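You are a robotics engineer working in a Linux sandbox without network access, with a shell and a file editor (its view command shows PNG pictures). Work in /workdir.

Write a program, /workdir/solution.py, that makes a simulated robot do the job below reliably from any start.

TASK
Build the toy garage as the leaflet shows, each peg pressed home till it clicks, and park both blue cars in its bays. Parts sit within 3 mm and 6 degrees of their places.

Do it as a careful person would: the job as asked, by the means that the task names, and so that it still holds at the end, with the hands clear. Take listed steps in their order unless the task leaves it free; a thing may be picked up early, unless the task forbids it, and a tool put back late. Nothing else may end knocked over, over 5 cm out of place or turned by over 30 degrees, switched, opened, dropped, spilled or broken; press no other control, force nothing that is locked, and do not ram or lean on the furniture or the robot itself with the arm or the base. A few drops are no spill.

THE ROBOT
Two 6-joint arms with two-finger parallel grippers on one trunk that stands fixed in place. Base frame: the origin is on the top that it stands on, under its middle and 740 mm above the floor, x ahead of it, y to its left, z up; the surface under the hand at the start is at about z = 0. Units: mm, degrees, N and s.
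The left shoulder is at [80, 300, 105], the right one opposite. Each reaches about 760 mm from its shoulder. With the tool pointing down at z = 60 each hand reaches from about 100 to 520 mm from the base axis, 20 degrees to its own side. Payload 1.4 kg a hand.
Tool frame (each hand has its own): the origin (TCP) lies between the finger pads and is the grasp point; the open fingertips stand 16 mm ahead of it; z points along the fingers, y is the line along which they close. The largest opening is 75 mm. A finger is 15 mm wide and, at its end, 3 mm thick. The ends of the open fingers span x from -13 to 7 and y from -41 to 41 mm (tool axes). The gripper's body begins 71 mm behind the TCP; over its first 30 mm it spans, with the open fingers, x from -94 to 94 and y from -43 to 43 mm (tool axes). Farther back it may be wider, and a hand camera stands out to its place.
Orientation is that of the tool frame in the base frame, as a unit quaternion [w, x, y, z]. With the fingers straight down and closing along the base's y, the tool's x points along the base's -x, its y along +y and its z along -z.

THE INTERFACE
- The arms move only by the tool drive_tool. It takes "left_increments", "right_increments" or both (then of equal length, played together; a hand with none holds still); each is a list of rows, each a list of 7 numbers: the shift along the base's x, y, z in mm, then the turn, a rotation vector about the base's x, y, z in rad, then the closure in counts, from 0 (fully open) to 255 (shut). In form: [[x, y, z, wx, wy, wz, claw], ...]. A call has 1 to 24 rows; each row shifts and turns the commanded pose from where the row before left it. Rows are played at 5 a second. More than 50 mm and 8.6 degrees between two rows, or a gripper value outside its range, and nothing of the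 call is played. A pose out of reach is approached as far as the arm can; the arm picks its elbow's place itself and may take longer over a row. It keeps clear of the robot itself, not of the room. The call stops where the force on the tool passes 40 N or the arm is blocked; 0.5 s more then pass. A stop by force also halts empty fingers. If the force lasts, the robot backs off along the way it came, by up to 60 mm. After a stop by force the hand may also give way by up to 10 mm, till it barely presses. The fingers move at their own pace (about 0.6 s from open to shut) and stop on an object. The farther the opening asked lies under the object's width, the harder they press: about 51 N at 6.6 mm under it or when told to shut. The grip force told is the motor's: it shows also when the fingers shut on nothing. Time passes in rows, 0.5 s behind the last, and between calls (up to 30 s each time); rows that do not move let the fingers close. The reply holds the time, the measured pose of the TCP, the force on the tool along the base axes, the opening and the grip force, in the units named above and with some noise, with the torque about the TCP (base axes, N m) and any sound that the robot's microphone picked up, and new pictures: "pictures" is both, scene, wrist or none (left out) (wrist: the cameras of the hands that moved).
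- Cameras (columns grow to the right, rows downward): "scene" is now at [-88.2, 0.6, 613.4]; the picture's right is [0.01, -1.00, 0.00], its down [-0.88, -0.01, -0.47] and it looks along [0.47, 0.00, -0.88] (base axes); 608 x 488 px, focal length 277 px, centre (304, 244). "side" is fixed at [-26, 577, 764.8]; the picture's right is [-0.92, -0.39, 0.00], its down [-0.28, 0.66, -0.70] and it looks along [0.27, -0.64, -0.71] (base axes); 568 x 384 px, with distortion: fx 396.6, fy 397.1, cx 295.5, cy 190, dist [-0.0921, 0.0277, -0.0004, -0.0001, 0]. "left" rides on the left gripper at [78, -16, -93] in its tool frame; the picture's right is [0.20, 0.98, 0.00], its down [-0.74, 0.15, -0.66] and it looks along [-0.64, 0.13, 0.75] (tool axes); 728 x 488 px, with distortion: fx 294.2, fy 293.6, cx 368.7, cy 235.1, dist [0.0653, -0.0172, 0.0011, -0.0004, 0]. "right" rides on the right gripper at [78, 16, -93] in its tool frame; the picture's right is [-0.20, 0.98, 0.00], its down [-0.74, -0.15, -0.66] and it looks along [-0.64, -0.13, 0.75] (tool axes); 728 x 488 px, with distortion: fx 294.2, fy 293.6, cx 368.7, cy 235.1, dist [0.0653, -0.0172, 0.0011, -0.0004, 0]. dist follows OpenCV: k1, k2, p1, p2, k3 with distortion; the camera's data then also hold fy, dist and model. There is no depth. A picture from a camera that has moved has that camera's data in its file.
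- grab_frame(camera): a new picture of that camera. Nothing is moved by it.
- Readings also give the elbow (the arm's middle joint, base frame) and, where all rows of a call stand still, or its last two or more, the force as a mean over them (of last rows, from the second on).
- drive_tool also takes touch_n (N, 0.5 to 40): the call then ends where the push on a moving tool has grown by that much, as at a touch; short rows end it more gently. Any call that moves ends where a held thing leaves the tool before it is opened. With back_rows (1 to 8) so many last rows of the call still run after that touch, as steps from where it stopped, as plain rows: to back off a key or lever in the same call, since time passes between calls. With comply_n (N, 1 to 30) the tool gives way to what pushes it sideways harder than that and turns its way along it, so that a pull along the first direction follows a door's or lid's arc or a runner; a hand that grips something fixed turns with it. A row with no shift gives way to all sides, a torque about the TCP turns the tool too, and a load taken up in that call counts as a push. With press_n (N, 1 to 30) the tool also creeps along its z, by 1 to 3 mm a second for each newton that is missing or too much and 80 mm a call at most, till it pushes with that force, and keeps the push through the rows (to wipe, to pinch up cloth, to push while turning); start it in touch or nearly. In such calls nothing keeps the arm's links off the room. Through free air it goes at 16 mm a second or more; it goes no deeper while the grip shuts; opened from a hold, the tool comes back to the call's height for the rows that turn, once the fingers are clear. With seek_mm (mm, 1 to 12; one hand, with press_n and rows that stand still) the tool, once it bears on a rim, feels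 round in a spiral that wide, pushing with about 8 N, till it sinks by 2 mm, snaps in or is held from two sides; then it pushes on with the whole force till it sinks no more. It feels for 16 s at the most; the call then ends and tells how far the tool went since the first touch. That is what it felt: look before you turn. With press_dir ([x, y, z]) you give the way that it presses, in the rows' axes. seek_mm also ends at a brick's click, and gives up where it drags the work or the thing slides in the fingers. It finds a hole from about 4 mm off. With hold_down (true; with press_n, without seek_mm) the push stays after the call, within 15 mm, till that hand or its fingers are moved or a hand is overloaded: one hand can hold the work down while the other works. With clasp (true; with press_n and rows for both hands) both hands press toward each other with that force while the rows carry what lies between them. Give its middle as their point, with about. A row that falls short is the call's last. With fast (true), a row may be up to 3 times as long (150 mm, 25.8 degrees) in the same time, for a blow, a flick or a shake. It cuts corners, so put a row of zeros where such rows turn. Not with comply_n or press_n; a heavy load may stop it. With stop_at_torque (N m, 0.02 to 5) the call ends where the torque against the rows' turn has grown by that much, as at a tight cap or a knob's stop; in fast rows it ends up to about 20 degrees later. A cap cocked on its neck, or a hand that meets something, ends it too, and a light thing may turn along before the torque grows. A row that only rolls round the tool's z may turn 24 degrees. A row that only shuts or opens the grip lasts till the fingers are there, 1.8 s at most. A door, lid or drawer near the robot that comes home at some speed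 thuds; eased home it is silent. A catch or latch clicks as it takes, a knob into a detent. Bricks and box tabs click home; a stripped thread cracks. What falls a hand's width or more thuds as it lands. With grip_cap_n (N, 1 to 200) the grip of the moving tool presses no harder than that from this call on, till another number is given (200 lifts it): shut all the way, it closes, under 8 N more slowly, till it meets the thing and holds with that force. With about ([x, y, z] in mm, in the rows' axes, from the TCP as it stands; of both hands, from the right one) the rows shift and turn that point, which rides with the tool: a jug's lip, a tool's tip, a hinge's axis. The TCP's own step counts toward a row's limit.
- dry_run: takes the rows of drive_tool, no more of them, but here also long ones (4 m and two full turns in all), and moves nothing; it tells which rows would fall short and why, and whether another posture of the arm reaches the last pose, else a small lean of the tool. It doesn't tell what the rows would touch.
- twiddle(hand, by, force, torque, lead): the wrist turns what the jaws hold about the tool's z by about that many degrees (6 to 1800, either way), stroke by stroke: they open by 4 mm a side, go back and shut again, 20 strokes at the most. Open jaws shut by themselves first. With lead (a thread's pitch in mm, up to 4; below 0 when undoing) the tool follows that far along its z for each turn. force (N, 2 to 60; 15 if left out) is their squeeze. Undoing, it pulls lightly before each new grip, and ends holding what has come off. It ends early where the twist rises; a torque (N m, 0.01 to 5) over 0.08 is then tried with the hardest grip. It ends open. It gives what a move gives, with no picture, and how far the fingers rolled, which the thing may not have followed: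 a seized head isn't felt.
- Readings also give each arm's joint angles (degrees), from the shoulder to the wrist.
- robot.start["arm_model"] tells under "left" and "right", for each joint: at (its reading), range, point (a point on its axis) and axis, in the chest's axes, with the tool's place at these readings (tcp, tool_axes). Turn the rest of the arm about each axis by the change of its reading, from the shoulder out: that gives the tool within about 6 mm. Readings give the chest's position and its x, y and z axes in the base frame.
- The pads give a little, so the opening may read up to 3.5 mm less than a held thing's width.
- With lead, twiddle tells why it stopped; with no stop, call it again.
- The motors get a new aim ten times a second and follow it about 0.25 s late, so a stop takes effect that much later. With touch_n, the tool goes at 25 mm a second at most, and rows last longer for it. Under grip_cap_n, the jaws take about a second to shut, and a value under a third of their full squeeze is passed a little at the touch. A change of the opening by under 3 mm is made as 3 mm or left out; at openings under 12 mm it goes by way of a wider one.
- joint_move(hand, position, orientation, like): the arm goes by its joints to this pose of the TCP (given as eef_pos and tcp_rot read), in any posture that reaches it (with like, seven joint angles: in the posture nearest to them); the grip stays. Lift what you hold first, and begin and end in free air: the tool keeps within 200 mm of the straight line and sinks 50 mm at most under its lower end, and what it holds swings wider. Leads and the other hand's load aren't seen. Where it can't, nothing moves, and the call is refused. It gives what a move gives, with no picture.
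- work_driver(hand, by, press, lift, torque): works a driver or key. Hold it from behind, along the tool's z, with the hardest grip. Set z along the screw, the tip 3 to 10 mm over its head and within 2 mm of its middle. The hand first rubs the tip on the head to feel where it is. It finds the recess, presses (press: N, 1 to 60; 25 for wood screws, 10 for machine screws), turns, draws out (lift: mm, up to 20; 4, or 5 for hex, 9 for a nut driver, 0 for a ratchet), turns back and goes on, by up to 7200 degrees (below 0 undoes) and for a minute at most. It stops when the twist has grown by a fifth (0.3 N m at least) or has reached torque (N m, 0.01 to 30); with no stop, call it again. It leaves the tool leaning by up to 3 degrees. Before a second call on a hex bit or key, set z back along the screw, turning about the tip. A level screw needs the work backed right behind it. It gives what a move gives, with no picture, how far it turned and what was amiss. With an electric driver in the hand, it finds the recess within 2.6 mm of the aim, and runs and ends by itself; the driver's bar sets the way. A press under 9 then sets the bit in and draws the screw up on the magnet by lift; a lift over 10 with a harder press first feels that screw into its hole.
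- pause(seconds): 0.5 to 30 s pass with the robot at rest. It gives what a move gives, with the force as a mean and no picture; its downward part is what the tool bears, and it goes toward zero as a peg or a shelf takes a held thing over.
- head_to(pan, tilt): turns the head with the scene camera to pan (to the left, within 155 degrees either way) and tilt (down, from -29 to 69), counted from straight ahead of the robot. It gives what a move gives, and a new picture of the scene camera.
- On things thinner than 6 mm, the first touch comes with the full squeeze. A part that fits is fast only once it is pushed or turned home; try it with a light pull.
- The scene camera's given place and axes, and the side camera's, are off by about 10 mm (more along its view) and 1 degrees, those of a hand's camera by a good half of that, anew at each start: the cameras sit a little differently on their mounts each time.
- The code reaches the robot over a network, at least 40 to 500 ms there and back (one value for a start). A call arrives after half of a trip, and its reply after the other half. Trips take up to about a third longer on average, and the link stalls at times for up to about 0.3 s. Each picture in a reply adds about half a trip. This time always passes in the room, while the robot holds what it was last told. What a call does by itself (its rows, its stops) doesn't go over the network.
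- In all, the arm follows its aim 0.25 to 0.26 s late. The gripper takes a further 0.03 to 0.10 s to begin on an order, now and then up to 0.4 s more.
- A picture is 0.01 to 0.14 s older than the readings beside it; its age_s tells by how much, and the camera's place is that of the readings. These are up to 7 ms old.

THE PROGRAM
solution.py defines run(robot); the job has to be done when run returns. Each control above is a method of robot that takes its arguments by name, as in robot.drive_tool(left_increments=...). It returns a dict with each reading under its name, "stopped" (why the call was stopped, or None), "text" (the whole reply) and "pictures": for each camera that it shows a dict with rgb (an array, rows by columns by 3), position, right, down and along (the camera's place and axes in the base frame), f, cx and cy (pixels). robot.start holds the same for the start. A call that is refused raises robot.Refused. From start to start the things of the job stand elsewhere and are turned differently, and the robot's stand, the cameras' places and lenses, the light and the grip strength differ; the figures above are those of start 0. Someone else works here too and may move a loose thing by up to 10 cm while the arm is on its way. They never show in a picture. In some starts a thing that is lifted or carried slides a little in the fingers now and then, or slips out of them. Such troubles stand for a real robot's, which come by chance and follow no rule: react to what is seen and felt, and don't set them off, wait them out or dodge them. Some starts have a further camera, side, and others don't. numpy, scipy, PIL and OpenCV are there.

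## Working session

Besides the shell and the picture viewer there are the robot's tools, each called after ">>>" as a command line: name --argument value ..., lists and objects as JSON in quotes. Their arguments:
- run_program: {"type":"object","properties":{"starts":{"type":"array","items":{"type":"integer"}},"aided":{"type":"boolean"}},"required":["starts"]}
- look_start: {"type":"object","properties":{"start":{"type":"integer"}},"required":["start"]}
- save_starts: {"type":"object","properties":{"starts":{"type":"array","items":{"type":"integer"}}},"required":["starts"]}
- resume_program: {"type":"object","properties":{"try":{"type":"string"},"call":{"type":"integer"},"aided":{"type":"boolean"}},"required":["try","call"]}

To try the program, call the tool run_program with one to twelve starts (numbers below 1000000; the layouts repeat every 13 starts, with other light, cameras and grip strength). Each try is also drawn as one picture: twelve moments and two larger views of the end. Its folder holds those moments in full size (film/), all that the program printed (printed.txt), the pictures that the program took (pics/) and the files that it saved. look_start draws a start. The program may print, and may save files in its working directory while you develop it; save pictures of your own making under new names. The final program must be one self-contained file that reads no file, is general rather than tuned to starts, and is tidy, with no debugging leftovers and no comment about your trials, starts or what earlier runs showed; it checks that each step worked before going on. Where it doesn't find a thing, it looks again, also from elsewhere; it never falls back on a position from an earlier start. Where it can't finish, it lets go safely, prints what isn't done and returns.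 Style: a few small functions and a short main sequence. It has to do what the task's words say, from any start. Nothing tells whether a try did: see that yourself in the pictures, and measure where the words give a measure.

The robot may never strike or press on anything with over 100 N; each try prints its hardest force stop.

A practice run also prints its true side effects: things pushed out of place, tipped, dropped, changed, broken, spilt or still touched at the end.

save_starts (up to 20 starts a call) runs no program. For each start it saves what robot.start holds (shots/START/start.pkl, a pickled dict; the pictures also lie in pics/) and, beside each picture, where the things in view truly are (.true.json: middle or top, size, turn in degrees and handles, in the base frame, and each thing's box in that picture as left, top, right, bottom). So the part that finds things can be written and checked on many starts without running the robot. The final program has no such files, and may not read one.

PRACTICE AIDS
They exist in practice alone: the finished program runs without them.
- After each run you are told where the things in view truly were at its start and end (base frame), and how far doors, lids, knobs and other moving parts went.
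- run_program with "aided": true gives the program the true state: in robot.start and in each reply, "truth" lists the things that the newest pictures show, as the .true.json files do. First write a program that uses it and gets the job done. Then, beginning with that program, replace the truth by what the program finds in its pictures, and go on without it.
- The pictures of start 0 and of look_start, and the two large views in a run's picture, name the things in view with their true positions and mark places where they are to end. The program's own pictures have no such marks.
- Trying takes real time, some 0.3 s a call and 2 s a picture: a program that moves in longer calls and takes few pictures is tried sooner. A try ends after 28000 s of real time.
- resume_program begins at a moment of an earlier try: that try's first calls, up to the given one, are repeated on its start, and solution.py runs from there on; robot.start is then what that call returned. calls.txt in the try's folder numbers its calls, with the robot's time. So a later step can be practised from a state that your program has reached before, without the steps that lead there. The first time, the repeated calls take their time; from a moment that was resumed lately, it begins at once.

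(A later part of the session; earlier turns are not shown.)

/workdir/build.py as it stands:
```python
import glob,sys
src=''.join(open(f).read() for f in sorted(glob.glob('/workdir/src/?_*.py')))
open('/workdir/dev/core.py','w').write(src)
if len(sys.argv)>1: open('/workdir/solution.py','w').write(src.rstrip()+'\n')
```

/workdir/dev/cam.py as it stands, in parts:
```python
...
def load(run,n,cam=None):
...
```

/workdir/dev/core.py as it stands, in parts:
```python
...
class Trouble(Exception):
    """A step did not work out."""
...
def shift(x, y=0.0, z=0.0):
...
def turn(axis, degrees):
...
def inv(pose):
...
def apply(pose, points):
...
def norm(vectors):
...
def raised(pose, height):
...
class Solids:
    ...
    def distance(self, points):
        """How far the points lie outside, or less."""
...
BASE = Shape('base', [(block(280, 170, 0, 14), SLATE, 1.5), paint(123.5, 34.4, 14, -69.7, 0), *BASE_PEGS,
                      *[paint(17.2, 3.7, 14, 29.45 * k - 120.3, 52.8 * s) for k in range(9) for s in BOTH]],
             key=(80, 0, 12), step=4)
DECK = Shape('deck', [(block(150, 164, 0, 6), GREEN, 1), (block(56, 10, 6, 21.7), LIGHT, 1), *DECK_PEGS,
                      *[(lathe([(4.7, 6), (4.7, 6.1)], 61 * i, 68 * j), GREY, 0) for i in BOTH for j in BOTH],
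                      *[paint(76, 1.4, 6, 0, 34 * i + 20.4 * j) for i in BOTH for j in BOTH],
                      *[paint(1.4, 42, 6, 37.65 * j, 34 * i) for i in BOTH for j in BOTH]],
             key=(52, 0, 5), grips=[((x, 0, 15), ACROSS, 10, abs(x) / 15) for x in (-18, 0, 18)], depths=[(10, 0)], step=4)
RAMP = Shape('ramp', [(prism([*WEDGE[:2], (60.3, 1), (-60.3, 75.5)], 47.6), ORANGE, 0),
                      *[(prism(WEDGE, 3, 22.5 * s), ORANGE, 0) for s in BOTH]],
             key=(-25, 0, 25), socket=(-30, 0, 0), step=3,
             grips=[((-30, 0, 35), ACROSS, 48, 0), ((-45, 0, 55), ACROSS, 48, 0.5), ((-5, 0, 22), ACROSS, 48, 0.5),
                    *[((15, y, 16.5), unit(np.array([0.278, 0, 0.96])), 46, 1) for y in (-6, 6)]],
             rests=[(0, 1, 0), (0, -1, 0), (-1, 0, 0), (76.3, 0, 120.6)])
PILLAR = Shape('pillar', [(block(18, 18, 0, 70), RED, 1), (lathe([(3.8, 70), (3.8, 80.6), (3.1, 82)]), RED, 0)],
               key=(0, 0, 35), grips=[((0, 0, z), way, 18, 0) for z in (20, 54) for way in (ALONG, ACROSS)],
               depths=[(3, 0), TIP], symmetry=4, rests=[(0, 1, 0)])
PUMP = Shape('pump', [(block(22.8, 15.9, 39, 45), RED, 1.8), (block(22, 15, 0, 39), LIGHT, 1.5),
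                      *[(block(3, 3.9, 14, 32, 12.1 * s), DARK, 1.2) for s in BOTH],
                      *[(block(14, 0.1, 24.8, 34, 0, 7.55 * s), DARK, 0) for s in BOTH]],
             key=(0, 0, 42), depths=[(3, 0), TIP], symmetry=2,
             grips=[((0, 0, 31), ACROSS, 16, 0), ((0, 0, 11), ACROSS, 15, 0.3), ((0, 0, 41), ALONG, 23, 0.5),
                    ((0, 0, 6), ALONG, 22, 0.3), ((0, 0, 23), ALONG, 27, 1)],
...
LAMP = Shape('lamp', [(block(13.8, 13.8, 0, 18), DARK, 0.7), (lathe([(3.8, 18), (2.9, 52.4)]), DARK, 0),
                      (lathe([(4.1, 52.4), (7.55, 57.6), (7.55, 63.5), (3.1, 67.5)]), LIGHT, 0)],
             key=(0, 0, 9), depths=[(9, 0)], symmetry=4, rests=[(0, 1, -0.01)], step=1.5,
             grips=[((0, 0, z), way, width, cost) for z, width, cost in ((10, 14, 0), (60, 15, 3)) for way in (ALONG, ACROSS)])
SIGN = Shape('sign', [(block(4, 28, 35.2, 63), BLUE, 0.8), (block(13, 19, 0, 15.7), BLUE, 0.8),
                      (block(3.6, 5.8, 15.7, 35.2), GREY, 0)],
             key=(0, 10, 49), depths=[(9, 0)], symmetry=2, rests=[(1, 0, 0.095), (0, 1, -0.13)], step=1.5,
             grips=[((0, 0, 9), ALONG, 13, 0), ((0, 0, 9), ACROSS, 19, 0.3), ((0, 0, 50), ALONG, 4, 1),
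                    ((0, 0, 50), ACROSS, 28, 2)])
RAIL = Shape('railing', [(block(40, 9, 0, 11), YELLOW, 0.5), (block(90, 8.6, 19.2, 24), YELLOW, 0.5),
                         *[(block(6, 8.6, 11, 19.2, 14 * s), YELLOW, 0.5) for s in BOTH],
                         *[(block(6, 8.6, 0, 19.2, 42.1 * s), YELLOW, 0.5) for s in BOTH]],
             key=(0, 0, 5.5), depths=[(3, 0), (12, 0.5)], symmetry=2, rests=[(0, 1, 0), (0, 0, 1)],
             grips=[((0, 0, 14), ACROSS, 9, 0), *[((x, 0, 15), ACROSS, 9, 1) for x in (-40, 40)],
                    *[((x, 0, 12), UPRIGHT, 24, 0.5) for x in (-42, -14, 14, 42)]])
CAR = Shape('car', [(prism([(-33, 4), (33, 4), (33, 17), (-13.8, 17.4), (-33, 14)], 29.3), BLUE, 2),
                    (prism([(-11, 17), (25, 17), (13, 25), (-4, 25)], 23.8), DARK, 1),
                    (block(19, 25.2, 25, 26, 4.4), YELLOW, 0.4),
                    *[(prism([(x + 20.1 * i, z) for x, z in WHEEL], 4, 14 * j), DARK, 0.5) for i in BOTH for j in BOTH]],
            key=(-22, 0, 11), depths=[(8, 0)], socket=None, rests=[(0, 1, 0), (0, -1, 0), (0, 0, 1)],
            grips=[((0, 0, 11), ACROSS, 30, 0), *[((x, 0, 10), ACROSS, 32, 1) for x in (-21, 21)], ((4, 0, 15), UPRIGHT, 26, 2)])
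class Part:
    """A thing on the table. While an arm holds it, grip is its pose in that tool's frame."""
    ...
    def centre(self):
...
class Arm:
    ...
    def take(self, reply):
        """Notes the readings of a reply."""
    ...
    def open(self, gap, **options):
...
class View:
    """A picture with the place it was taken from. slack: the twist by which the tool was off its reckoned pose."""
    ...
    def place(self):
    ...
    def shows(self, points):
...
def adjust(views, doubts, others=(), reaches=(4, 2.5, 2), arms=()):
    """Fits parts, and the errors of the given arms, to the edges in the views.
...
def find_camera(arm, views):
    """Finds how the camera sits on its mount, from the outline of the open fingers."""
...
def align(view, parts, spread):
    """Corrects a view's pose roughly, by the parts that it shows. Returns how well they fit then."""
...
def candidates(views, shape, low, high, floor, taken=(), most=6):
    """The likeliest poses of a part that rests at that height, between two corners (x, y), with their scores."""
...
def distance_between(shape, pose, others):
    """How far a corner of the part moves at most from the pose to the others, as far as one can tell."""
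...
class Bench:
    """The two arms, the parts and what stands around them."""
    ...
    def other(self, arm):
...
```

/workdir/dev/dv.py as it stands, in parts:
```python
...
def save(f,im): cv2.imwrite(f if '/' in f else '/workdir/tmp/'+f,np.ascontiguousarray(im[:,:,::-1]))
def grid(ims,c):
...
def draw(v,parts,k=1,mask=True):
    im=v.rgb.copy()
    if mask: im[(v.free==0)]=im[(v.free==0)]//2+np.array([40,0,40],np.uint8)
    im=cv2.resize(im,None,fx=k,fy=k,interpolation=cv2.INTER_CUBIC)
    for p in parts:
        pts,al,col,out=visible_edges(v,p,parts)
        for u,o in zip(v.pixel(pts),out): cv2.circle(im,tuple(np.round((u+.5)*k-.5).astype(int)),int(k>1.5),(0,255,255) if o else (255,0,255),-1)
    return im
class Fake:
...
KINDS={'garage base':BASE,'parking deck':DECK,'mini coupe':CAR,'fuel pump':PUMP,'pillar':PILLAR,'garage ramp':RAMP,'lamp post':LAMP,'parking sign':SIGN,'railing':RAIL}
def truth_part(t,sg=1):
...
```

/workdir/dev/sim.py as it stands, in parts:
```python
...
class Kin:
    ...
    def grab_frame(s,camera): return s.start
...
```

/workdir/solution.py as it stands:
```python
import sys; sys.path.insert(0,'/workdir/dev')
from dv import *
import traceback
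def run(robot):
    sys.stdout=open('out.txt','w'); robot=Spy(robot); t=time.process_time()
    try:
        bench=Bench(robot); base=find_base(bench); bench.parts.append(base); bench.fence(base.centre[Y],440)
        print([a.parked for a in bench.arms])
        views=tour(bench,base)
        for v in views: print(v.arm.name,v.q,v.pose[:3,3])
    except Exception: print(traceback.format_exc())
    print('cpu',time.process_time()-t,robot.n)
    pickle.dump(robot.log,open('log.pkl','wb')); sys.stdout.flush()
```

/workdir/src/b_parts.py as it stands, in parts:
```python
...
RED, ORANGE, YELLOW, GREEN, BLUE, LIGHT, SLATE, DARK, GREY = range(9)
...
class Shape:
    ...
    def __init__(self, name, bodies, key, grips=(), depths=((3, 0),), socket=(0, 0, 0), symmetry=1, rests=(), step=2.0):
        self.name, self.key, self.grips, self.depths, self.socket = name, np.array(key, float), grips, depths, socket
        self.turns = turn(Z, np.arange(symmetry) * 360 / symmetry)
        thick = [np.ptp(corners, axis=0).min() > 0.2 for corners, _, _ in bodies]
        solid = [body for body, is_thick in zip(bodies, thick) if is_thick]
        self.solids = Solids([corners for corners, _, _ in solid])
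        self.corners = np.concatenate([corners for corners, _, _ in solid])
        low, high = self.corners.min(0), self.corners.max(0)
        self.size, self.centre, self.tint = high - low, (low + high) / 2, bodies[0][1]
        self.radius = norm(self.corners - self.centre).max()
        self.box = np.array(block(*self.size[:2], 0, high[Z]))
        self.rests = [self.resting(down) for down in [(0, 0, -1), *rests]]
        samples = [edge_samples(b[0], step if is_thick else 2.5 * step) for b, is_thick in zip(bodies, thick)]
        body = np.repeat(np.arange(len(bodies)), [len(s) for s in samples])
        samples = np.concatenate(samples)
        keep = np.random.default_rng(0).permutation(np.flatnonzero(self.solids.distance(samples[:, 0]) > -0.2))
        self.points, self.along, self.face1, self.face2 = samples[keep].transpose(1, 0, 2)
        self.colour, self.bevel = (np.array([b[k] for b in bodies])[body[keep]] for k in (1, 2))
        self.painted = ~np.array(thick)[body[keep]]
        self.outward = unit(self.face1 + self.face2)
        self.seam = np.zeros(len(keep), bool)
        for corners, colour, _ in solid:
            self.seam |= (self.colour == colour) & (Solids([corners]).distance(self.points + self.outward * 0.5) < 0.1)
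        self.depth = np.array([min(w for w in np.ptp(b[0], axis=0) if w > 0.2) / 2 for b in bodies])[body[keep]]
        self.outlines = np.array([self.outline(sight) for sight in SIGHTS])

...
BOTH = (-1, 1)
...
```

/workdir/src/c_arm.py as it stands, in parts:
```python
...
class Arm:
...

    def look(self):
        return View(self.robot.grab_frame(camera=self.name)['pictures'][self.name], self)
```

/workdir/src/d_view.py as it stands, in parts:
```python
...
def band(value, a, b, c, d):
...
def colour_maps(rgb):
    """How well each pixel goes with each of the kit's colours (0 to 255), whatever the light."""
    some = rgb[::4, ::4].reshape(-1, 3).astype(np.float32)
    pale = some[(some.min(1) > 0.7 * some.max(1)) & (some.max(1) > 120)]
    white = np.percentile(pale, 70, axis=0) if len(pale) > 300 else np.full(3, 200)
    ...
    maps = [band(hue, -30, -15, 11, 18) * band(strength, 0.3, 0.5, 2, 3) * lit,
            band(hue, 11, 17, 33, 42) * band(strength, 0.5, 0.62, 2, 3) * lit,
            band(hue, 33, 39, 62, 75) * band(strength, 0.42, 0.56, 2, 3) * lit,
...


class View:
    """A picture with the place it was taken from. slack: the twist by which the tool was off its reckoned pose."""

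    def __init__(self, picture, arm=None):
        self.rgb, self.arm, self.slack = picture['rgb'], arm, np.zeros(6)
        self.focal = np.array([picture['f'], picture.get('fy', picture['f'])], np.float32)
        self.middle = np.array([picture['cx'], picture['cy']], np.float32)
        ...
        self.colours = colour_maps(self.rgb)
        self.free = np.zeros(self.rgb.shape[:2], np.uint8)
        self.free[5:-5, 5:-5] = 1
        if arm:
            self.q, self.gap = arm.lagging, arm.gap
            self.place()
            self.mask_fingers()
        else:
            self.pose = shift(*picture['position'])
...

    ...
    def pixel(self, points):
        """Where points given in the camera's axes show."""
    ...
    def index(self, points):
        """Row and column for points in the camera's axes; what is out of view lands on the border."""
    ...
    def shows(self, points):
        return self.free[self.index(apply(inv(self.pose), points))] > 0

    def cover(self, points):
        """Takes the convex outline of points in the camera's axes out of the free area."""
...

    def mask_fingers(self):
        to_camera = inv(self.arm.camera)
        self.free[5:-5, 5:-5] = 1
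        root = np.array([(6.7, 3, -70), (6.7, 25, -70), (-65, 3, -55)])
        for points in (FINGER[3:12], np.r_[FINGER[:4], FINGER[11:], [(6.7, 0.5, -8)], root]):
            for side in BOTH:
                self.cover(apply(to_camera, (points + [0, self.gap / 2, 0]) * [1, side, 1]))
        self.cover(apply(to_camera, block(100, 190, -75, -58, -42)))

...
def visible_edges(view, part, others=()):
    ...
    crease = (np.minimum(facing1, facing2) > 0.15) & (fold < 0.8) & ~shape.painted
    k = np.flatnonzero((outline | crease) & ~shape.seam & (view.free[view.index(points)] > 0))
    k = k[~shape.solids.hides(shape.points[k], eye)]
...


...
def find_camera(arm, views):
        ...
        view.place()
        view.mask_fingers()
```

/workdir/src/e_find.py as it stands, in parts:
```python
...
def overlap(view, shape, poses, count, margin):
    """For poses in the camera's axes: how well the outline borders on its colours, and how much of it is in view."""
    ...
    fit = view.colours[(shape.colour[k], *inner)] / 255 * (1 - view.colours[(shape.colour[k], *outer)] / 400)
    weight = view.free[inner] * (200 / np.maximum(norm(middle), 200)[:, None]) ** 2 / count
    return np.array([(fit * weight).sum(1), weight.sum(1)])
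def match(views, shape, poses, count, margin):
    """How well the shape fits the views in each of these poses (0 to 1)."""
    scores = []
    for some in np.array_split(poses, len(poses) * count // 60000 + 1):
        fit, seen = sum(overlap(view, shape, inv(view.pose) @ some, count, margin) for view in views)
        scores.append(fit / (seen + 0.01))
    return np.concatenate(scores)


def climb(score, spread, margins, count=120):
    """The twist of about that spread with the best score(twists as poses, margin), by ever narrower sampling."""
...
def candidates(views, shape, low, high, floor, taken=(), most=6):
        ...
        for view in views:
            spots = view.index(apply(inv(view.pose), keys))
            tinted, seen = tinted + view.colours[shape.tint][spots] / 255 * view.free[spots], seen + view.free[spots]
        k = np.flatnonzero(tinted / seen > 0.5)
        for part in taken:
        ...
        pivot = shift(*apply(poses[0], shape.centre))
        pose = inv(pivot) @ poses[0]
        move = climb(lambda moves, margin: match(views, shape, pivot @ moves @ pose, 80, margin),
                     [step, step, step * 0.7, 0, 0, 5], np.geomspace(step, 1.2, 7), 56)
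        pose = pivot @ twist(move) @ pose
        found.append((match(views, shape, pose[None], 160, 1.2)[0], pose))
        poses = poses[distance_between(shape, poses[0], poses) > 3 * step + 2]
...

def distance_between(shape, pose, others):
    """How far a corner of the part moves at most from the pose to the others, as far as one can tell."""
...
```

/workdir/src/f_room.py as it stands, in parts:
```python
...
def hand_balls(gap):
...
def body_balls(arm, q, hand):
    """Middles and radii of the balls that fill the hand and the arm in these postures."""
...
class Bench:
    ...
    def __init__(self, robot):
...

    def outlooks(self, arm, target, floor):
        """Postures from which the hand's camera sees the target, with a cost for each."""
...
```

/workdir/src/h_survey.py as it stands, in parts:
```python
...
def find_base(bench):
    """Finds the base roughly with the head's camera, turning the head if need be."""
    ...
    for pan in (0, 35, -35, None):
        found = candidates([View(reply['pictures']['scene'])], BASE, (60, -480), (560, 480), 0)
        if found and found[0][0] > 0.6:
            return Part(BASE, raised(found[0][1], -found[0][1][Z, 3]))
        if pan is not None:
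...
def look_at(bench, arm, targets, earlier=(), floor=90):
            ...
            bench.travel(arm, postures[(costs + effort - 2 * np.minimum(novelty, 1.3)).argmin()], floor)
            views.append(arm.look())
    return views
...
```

```bash
cd /workdir
tail -qn1 runs/010_start*/out.txt | tr '\n' ';'; grep -l Traceback runs/010*/out.txt; cat >> src/h_survey.py <<'E'
KIT = {DECK: 1, RAMP: 1, PILLAR: 4, CAR: 2, SIGN: 1, RAIL: 2, PUMP: 2, LAMP: 2}
LOOSE = np.array([5, 5, 2.5, 1.5, 1.5, 5])
FLAT = np.array([15, 15, 0.01, 0.01, 0.01, 2])


def facing(views, point, most=5):
    """The views that show the point best."""
    seeing = [view for view in views if view.shows(point + 12 * np.r_[np.eye(3), -np.eye(3)]).mean() > 0.6]
    return sorted(seeing, key=lambda view: norm(view.pose[:3, 3] - point) ** 2 / abs(view.pose[Z, 3] - point[Z]))[:most]


def spot(bench, views, shape, low, high, count, floors=(2,), least=0.55):
    """Looks for up to so many more parts of one kind in the views, and adds them to the bench."""
    found, options = [], []
    for floor in floors:
        options += candidates(views, shape, low, high, floor, bench.parts, 3 * count + 3)
    for score, pose in sorted(options, key=lambda pair: -pair[0]):
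        part = Part(shape, pose)
        if len(found) < count and score > 0.3 and not any(clash(part, other) for other in bench.parts):
            share, samples = adjust(facing(views, part.centre), {part: LOOSE}, bench.parts)[part]
            part.quality = (score, share, samples)
            if share > least and samples > 25:
                found.append(part)
                bench.parts.append(part)
    return found


def clash(part, other):
    """Whether the two would be in each other."""
    inner = part.shape.points - part.shape.outward * part.shape.depth[:, None]
    return (other.shape.solids.distance(apply(inv(other.pose) @ part.pose, inner)) < 0.5).mean() > 0.1


def calibrate(bench, views, base):
    """Finds the arms' errors, first from the base alone, then also from the deck and the pillars."""
    for arm in bench.arms:
        find_camera(arm, [view for view in views if view.arm is arm])
    whole = [view for view in views if view.shows(apply(base.pose, BASE.points)).mean() > 0.55
             and norm(view.pose[:3, 3] - base.centre) < 420]
    whole = [view for view in whole if align(view, [base], [15, 15, 15, 2, 2, 3]) > 0.55]
    if any(sum(view.arm is arm for view in whole) < 2 for arm in bench.arms):
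        raise Trouble("the hands' cameras do not show the base")
    adjust(whole, {base: FLAT}, (), (8, 5, 3, 2), bench.arms)
    for view in views:
        view.place()
    low, high = base.centre[:2] - 480, base.centre[:2] + 480
    for shape, floor in ((DECK, 14), (PILLAR, 2)):
        spot(bench, views, shape, low, high, KIT[shape], [floor], 0.3)
    adjust(views, {part: FLAT if part is base else LOOSE for part in bench.parts}, bench.parts, (6, 4, 3, 2), bench.arms)
    return whole


E
python build.py; cat >> dev/dv.py <<'E'
import glob
def truth_of(s): return json.load(open(glob.glob(f'/workdir/shots/{s%13}/pics/*scene*true.json')[0]))['things']
def rebuild(log):
    bench=Bench(Fake(log[0][2])); views=[]
    for name,k,r in log[1:]:
        if name=='drive_tool':
            for a in bench.arms:
                if a.name+'_increments' in k: a.take(r)
        if name=='grab_frame':
            a=bench.arms[k['camera']=='right']; views.append(View(r['pictures'][a.name],a))
    return bench,views
def compare(parts,T,show=True):
    "rigidly aligned (planar) errors against truth"
    pr=[]
    for p in parts:
        c=[t for t in T if KINDS[t['name']] is p.shape]; t=min(c,key=lambda t:norm(p.centre-t['centre'])); pr.append((p,t))
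    A=np.array([p.centre for p,t in pr]); B=np.array([t['centre'] for p,t in pr]); ok=norm(A-B)<35
    a,b=A[ok,:2]-A[ok,:2].mean(0),B[ok,:2]-B[ok,:2].mean(0); ang=np.degrees(np.arctan2((a[:,0]*b[:,1]-a[:,1]*b[:,0]).sum(),(a*b).sum()))
    M=shift(*B[ok,:2].mean(0))@turn(Z,ang)@shift(*-A[ok,:2].mean(0))
    out=[]
    for p,t in pr:
        e=apply(M,p.centre)-t['centre']; d=min(distance_between(p.shape,M@p.pose,truth_part(t,sg).pose[None])[0] for sg in (1,-1))
        out.append((p,e,d))
        if show: print('  ',p.shape.name,np.round(e,1),round(d,1),np.round(getattr(p,'quality',0),2))
    return out,M
E
cd dev; cat > u5.py <<'E'
from dv import *
for s in map(int,sys.argv[1:]):
    log=pickle.load(open(f'../runs/010_start{s}/log.pkl','rb')); bench,views=rebuild(log); t=time.time()
    base=find_base(bench); bench.parts.append(base)
    whole=calibrate(bench,views,base); t1=time.time()-t
    print(s,'whole',[sum(v.arm is a for v in whole) for a in bench.arms],'slack',np.array([v.slack for v in views]).std(0),np.abs([v.slack for v in views]).max(0))
    mid=base.centre[1]
    for shape,n in KIT.items():
        n-=sum(p.shape is shape for p in bench.parts)
        if n: spot(bench,views,shape,(-60,mid-520),(520,mid+450),n)
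    out,M=compare(bench.parts,truth_of(s),len(sys.argv)<4)
    print('  time',round(t1,1),round(time.time()-t,1),'n',len(bench.parts),'bad',[(p.shape.name,round(d),np.round(p.quality,2)) for p,e,d in out if d>5],'rms',np.sqrt(np.mean([e**2 for p,e,d in out if d<10],0)),'missing',[S.name for S,n in KIT.items() if sum(p.shape is S for p in bench.parts)<n])
    save(f'm{s}.png',grid([draw(v,bench.parts)[:330] for v in views],4))
E
python u5.py 0 11
```

```text
cpu 1.6374671200000002 45;cpu 1.7768225190000002 45;cpu 1.777023378 48;cpu 1.701312299 46;cpu 1.7044981200000002 47;cpu 1.7130237400000001 47;cpu 1.8494963599999998 52;cpu 1.8414969449999998 51;cpu 1.7716418899999997 51;cpu 1.8094611500000002 51;cpu 1.7403081299999998 46;cpu 1.74855303 43;0 whole [3, 4] slack [0.76 0.68 0.66 0.13 0.14 0.13] [2.02 1.3  1.33 0.26 0.29 0.26]
   base [-1.7  1.7 -0. ] 3.7 0
   deck [-0.4  4.8 -0.1] 225.9 [   0.67    0.71 1506.  ]
   pillar [ 1.  -1.7  1.9] 3.7 [  0.82   0.99 196.  ]
   pillar [ 1.9 -0.9  0.7] 3.0 [  0.8    0.99 237.  ]
   pillar [ 0.9 -0.8  1.9] 2.7 [  0.74   0.97 236.  ]
   pillar [ 0.9 -0.2  1.9] 2.5 [  0.69   0.99 332.  ]
   ramp [-0.2  4.2 -0.4] 4.7 [  0.65   0.81 957.  ]
   car [-1.2 -1.5 -0.3] 2.0 [  0.6    0.86 724.  ]
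   car [-1.3 -0.   0.2] 1.3 [  0.55   0.85 803.  ]
   sign [-0.6 -1.1  0.9] 1.8 [  0.59   0.96 443.  ]
   railing [-0.7  0.1  0.3] 2.0 [  0.78   0.83 541.  ]
   railing [-0.7 -0.5  0.6] 1.4 [  0.76   0.86 648.  ]
   pump [ 0.1 -1.   0.8] 1.9 [  0.71   0.95 457.  ]
   pump [ 0.  -1.4  1.5] 2.3 [  0.69   0.96 302.  ]
   lamp [ 1.3 -0.9 -0.3] 1.7 [  0.93   0.99 245.  ]
   lamp [ 0.6 -0.6  0.8] 1.3 [  0.78   0.97 294.  ]
  time 6.9 24.9 n 16 bad [('deck', 226, array([   0.67,    0.71, 1506.  ]))] rms [1.03 1.49 1.04] missing []
11 whole [3, 5] slack [0.41 0.59 0.45 0.13 0.08 0.15] [0.8  1.52 0.99 0.24 0.17 0.34]
   base [-0.5  2.4 -0. ] 2.6 0
   deck [0.3 3.4 0.5] 224.8 [   0.57    0.66 1365.  ]
   pillar [ 5.1 -7.4 -1.8] 16.2 [  0.78   0.67 236.  ]
   pillar [0.6 1.3 1.2] 2.0 [  0.77   0.85 471.  ]
   pillar [ 1.2 -0.8  0.7] 2.4 [  0.76   0.84 277.  ]
   pillar [0.9 0.2 0.8] 1.9 [  0.71   0.87 438.  ]
   car [-4.  -2.1 -1.7] 5.0 [  0.51   0.91 170.  ]
   car [-0.8  0.4  0.6] 1.3 [  0.43   0.9  726.  ]
   sign [-0.6 -1.4  1.2] 2.1 [  0.61   0.95 671.  ]
   railing [-0.3  0.9  0.9] 1.7 [  0.74   0.83 941.  ]
   pump [-0.2 -0.7  2.2] 3.4 [  0.7    0.97 725.  ]
   pump [-1.2  1.9  0.2] 2.5 [  0.55   0.91 705.  ]
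   lamp [-0.3  0.8  2. ] 2.4 [  0.76   0.91 595.  ]
   lamp [-0.2  1.2  1.4] 2.0 [  0.63   0.99 556.  ]
  time 7.8 26.6 n 14 bad [('deck', 225, array([   0.57,    0.66, 1365.  ])), ('pillar', 16, array([  0.78,   0.67, 236.  ])), ('car', 5, array([  0.51,   0.91, 170.  ]))] rms [1.34 1.35 1.25] missing ['ramp', 'railing']
```

```bash
cd /workdir; python -c "
import cv2
im=cv2.imread('tmp/m11.png'); cv2.imwrite('tmp/m.png',cv2.resize(im,None,fx=.7,fy=.7,interpolation=cv2.INTER_AREA))"
```

```text
(no output)
```

View /workdir/tmp/m.png

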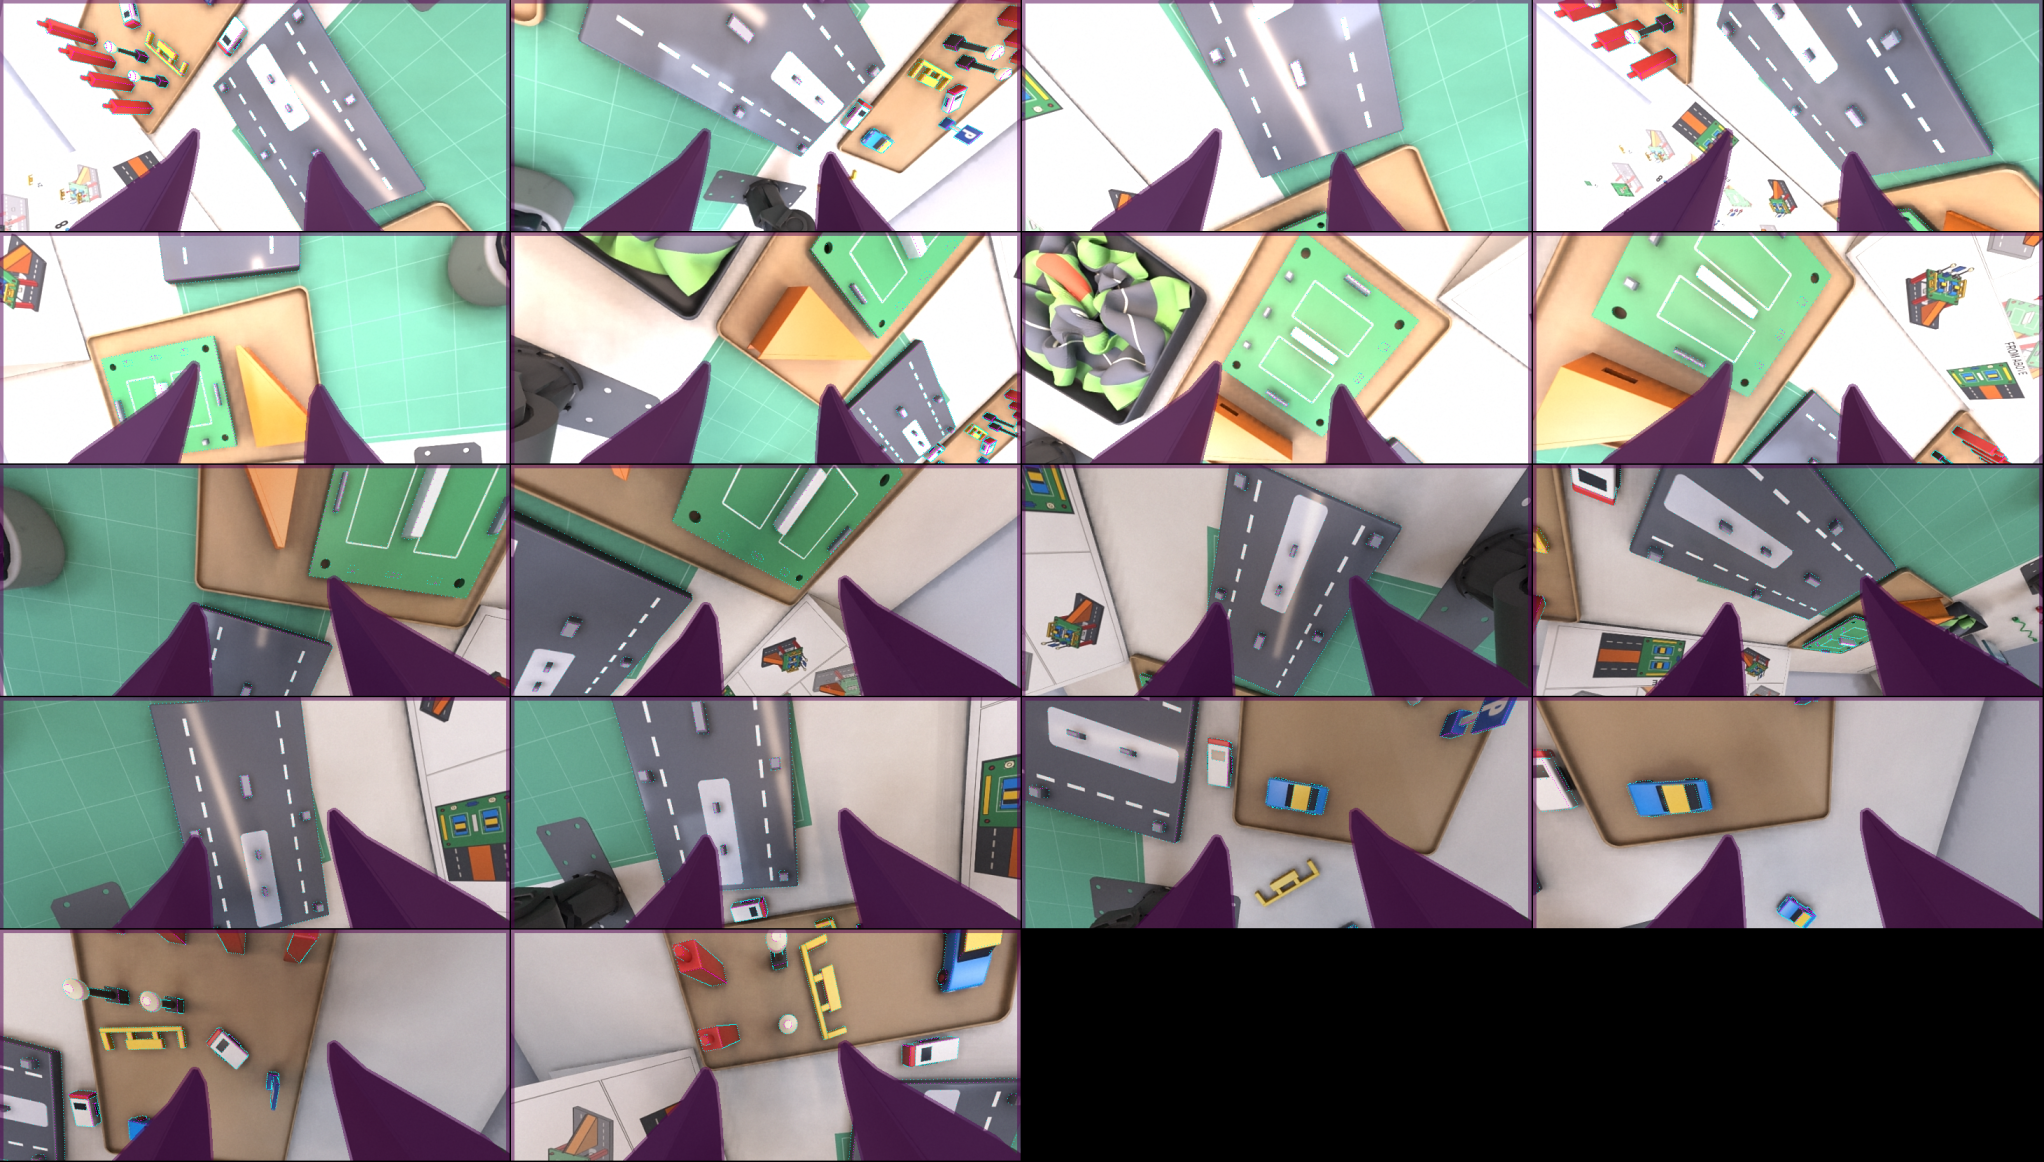

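```bash
cd /workdir; python - <<'E'
p='/workdir/src/d_view.py'; s=open(p).read()
s=s.replace("band(hue, 11, 17, 33, 42) * band(strength, 0.5, 0.62, 2, 3) * lit,","band(hue, 11, 17, 44, 52) * band(np.maximum(strength, 1.35 * strength * value), 0.52, 0.62, 8, 9) * lit,")
s=s.replace('''    """A picture with the place it was taken from. slack: the twist by which the tool was off its reckoned pose."""
''','''    """A picture with the place it was taken from.

    slack: the twist by which the tool was off its reckoned pose; free: how far each pixel sees past the robot.
    """
''')
s=s.replace("""        self.free = np.zeros(self.rgb.shape[:2], np.uint8)
        self.free[5:-5, 5:-5] = 1
        if arm:
            self.q, self.gap = arm.lagging, arm.gap
            self.place()
            self.mask_fingers()
""","""        self.free = np.pad(np.full(np.subtract(self.rgb.shape[:2], 10), 2000, np.uint16), 5)
        if arm:
            self.q, self.gap, self.balls = arm.lagging, arm.gap, balls
            self.place()
            self.mask_robot()
""").replace("def __init__(self, picture, arm=None):","def __init__(self, picture, arm=None, balls=None):")
s=s.replace("""        return self.free[self.index(apply(inv(self.pose), points))] > 0
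""","""        points = apply(inv(self.pose), points)
        return self.free[self.index(points)] > abs(points[..., Z])
""")
s=s.replace("""    def mask_fingers(self):
        to_camera = inv(self.arm.camera)
        self.free[5:-5, 5:-5] = 1
""","""    def mask_robot(self):
        to_camera, middles = inv(self.arm.camera), apply(inv(self.pose), self.balls[:, :3])
        self.free[5:-5, 5:-5] = 2000
        for k in np.argsort(-middles[:, Z]):
            if middles[k, Z] > max(self.balls[k, 3] + 10, 0.5 * norm(middles[k])):
                cv2.circle(self.free, np.int32(self.pixel(middles[k])), int(
                    (self.balls[k, 3] + 2.5) * self.focal[0] * norm(middles[k]) / middles[k, Z] ** 2), int(middles[k, Z]), -1)
""").replace("view.mask_fingers()","view.mask_robot()")
s=s.replace("(view.free[view.index(points)] > 0))","(view.free[view.index(points)] > abs(points[:, Z])))")
open(p,'w').write(s)
p='/workdir/src/c_arm.py'; s=open(p).read()
s=s[:s.index("\n    def look(self):")]+"\n\n"
open(p,'w').write(s)
p='/workdir/src/f_room.py'; s=open(p).read()
s=s.replace("""    def outlooks(self""",'''    def view(self, arm, picture):
        balls = [np.column_stack(body_balls(a, a.lagging, hand_balls(a.gap)))[-7 if a is arm else 0:] for a in self.arms]
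        columns = [(60, 300 * side, z, 45) for side in BOTH for z in (20, 70, 120)] + [(0, 0, 20, 58), (-10, 0, 90, 40)]
        return View(picture, arm, np.concatenate([*balls, columns]))

    def look(self, arm):
        return self.view(arm, self.robot.grab_frame(camera=arm.name)['pictures'][arm.name])

    def outlooks(self''')
open(p,'w').write(s)
p='/workdir/src/e_find.py'; s=open(p).read()
s=s.replace("weight = view.free[inner] * (200","weight = (view.free[inner] > middle[:, Z:]) * (200")
s=s.replace("""    scores = []
    for some in np.array_split(poses, len(poses) * count // 60000 + 1):
        fit, seen = sum(overlap(view, shape, inv(view.pose) @ some, count, margin) for view in views)
        scores.append(fit / (seen + 0.01))
    return np.concatenate(scores)
""","""    sums, keys = np.zeros((2, len(poses))), apply(poses, shape.key)
    for view in views:
        k = np.flatnonzero(view.covers(keys) if count < 50 else np.ones(len(poses)))
        for some in np.array_split(k, len(k) * count // 60000 + 1) if len(k) else ():
            sums[:, some] += overlap(view, shape, inv(view.pose) @ poses[some], count, margin)
    return sums[0] / (sums[1] + 0.02)


def facing(views, part, most=4):
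    \"\"\"The views that show the part best.\"\"\"
    points = apply(part.pose, part.shape.points[:40])
    merits = [view.shows(points).mean() / norm(view.pose[:3, 3] - part.centre) ** 2 for view in views]
    return [views[k] for k in np.argsort(merits)[::-1][:most] if merits[k] > 0.1 * max(merits)]
""")
s=s.replace("""            spots = view.index(apply(inv(view.pose), keys))
            tinted, seen = tinted + view.colours[shape.tint][spots] / 255 * view.free[spots], seen + view.free[spots]
""","""            shown = view.covers(keys)
            tinted, seen = tinted + view.colours[shape.tint][view.index(apply(inv(view.pose), keys))] / 255 * shown, seen + shown
""")
s=s.replace("""        pose = inv(pivot) @ poses[0]
        move = climb(lambda moves, margin: match(views, shape,""","""        pose, near = inv(pivot) @ poses[0], facing(views, Part(shape, poses[0]))
        move = climb(lambda moves, margin: match(near, shape,""")
s=s.replace("found.append((match(views, shape, pose[None], 160, 1.2)[0], pose))","found.append((match(near, shape, pose[None], 160, 1.2)[0], pose))")
s=s.replace("def distance_between(",'''def right_way_round(views, part):
    """Turns a plate that looks nearly alike both ways so that its pegs and paint lie where the views show them."""
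    def agreement(pose):
        total, spots = 0, apply(pose, part.shape.middles)
        for view in views:
            shades = view.colours[(slice(None), *view.index(apply(inv(view.pose), spots)))] / 255
            shades[GREY] = 1 - shades[part.shape.tint]
            total += ((shades[part.shape.tints, range(len(spots))] - 0.5) * view.shows(spots) * part.shape.stakes).sum()
        return total

    part.rest = max(part.rest, part.rest @ turn(Z, 180), key=agreement)


def distance_between(''')
open(p,'w').write(s)
p='/workdir/src/d_view.py'; s=open(p).read()
s=s.replace("    def cover(self, points):",'''    def covers(self, points):
        """Whether points on the table are shown from steeply enough to tell what is there."""
        return self.shows(points) & (norm(points - self.pose[:3, 3]) < 1.75 * self.pose[Z, 3])

    def cover(self, points):''').replace("self.cover(","self.blank(").replace("def cover(self","def blank(self")
open(p,'w').write(s)
p='/workdir/src/b_parts.py'; s=open(p).read()
s=s.replace("        self.outlines = np.array","""        self.middles, self.tints = np.array([np.mean(b[0], 0) for b in bodies]), np.array([b[1] for b in bodies])
        self.stakes = np.array([np.ptp(b[0], axis=0)[:2].min() for b in bodies[1:]] + [0])[np.arange(len(bodies)) - 1]
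        self.outlines = np.array""")
open(p,'w').write(s)
p='/workdir/src/h_survey.py'; s=open(p).read()
i,j=s.index("def facing("),s.index("def spot(")
s=s[:i]+s[j:]
s=s.replace("views.append(arm.look())","views.append(bench.look(arm))")
s=s.replace("            share, samples = adjust(facing(views, part.centre),","            if shape is DECK:\n                right_way_round(facing(views, part), part)\n            share, samples = adjust(facing(views, part),")
s=s.replace("            return Part(BASE, raised(found[0][1], -found[0][1][Z, 3]))","""            base = Part(BASE, found[0][1])
            right_way_round([view], base)
            base.rest = raised(base.rest, -base.rest[Z, 3])
            return base""").replace("        found = candidates([View(reply['pictures']['scene'])], BASE,","        view = View(reply['pictures']['scene'])\n        found = candidates([view], BASE,")
open(p,'w').write(s)
p='/workdir/dev/dv.py'; s=open(p).read()
s=s.replace("views.append(View(r['pictures'][a.name],a))","views.append(bench.view(a,r['pictures'][a.name]))").replace("im[(v.free==0)]=im[(v.free==0)]//2","im[(v.free<2000)]=im[(v.free<2000)]//2")
open(p,'w').write(s)
p='/workdir/dev/u5.py'; s=open(p).read()
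s=s.replace("    out,M=","    adjust(views,{p:FLAT if p is base else LOOSE for p in bench.parts},bench.parts,(3,2),bench.arms)\n    out,M=")
open(p,'w').write(s)
E
python build.py; cd dev; (python u5.py 0 1 2 3 4 5 > ../tmp/a.txt &  python u5.py 6 7 8 9 11 12 > ../tmp/b.txt; wait); cat ../tmp/a.txt ../tmp/b.txt
```

```text
0 whole [3, 4] slack [0.76 0.68 0.64 0.13 0.15 0.13] [2.18 1.24 1.28 0.27 0.3  0.24]
  time 2.7 8.2 n 16 bad [] rms [0.86 1.36 0.7 ] missing []
1 whole [4, 4] slack [0.8  0.42 0.59 0.15 0.13 0.14] [2.04 0.96 1.48 0.5  0.29 0.28]
  time 4.7 11.6 n 16 bad [] rms [0.68 1.02 0.47] missing []
2 whole [5, 5] slack [0.84 1.1  0.82 0.19 0.16 0.2 ] [2.49 3.89 1.58 0.41 0.33 0.34]
  time 4.9 11.8 n 16 bad [('ramp', 6, array([  0.82,   0.9 , 700.  ]))] rms [0.99 2.21 0.51] missing []
3 whole [4, 4] slack [0.8  0.84 0.5  0.17 0.15 0.12] [1.77 1.94 1.13 0.44 0.45 0.22]
  time 5.4 13.4 n 16 bad [('pillar', 141, array([ 0.58,  0.8 , 93.  ]))] rms [0.56 1.23 0.52] missing []
4 whole [4, 3] slack [0.63 0.78 0.39 0.12 0.09 0.16] [1.08 1.91 0.82 0.38 0.2  0.34]
  time 3.6 11.7 n 16 bad [] rms [0.85 0.91 1.28] missing []
5 whole [4, 4] slack [0.68 0.83 0.61 0.15 0.1  0.13] [1.27 2.83 1.45 0.34 0.18 0.3 ]
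  time 3.9 11.2 n 16 bad [] rms [0.7  1.16 0.59] missing []
6 whole [4, 4] slack [0.71 0.71 1.1  0.16 0.19 0.2 ] [1.84 1.51 2.77 0.44 0.36 0.42]
  time 3.4 10.6 n 15 bad [('pillar', 10, array([  0.56,   0.75, 255.  ]))] rms [1.18 2.48 1.08] missing ['car']
7 whole [5, 4] slack [0.77 0.55 0.58 0.13 0.09 0.16] [1.75 1.08 1.03 0.31 0.2  0.38]
  time 4.4 12.6 n 16 bad [] rms [0.82 1.23 0.46] missing []
8 whole [4, 3] slack [0.74 0.56 0.53 0.13 0.17 0.15] [1.56 1.37 1.16 0.39 0.46 0.25]
  time 3.8 11.5 n 16 bad [] rms [0.74 1.34 0.67] missing []
9 whole [5, 5] slack [0.99 0.87 0.61 0.13 0.17 0.37] [2.73 2.1  1.56 0.25 0.37 0.84]Traceback (most recent call last):
  File "/workdir/dev/u5.py", line 13, in <module>
    print('  time',round(t1,1),round(time.time()-t,1),'n',len(bench.parts),'bad',[(p.shape.name,round(d),np.round(p.quality,2)) for p,e,d in out if d>5],'rms',np.sqrt(np.mean([e**2 for p,e,d in out if d<10],0)),'missing',[S.name for S,n in KIT.items() if sum(p.shape is S for p in bench.parts)<n])
                                                                                                                  ^^^^^^^^^
AttributeError: 'Part' object has no attribute 'quality'
```

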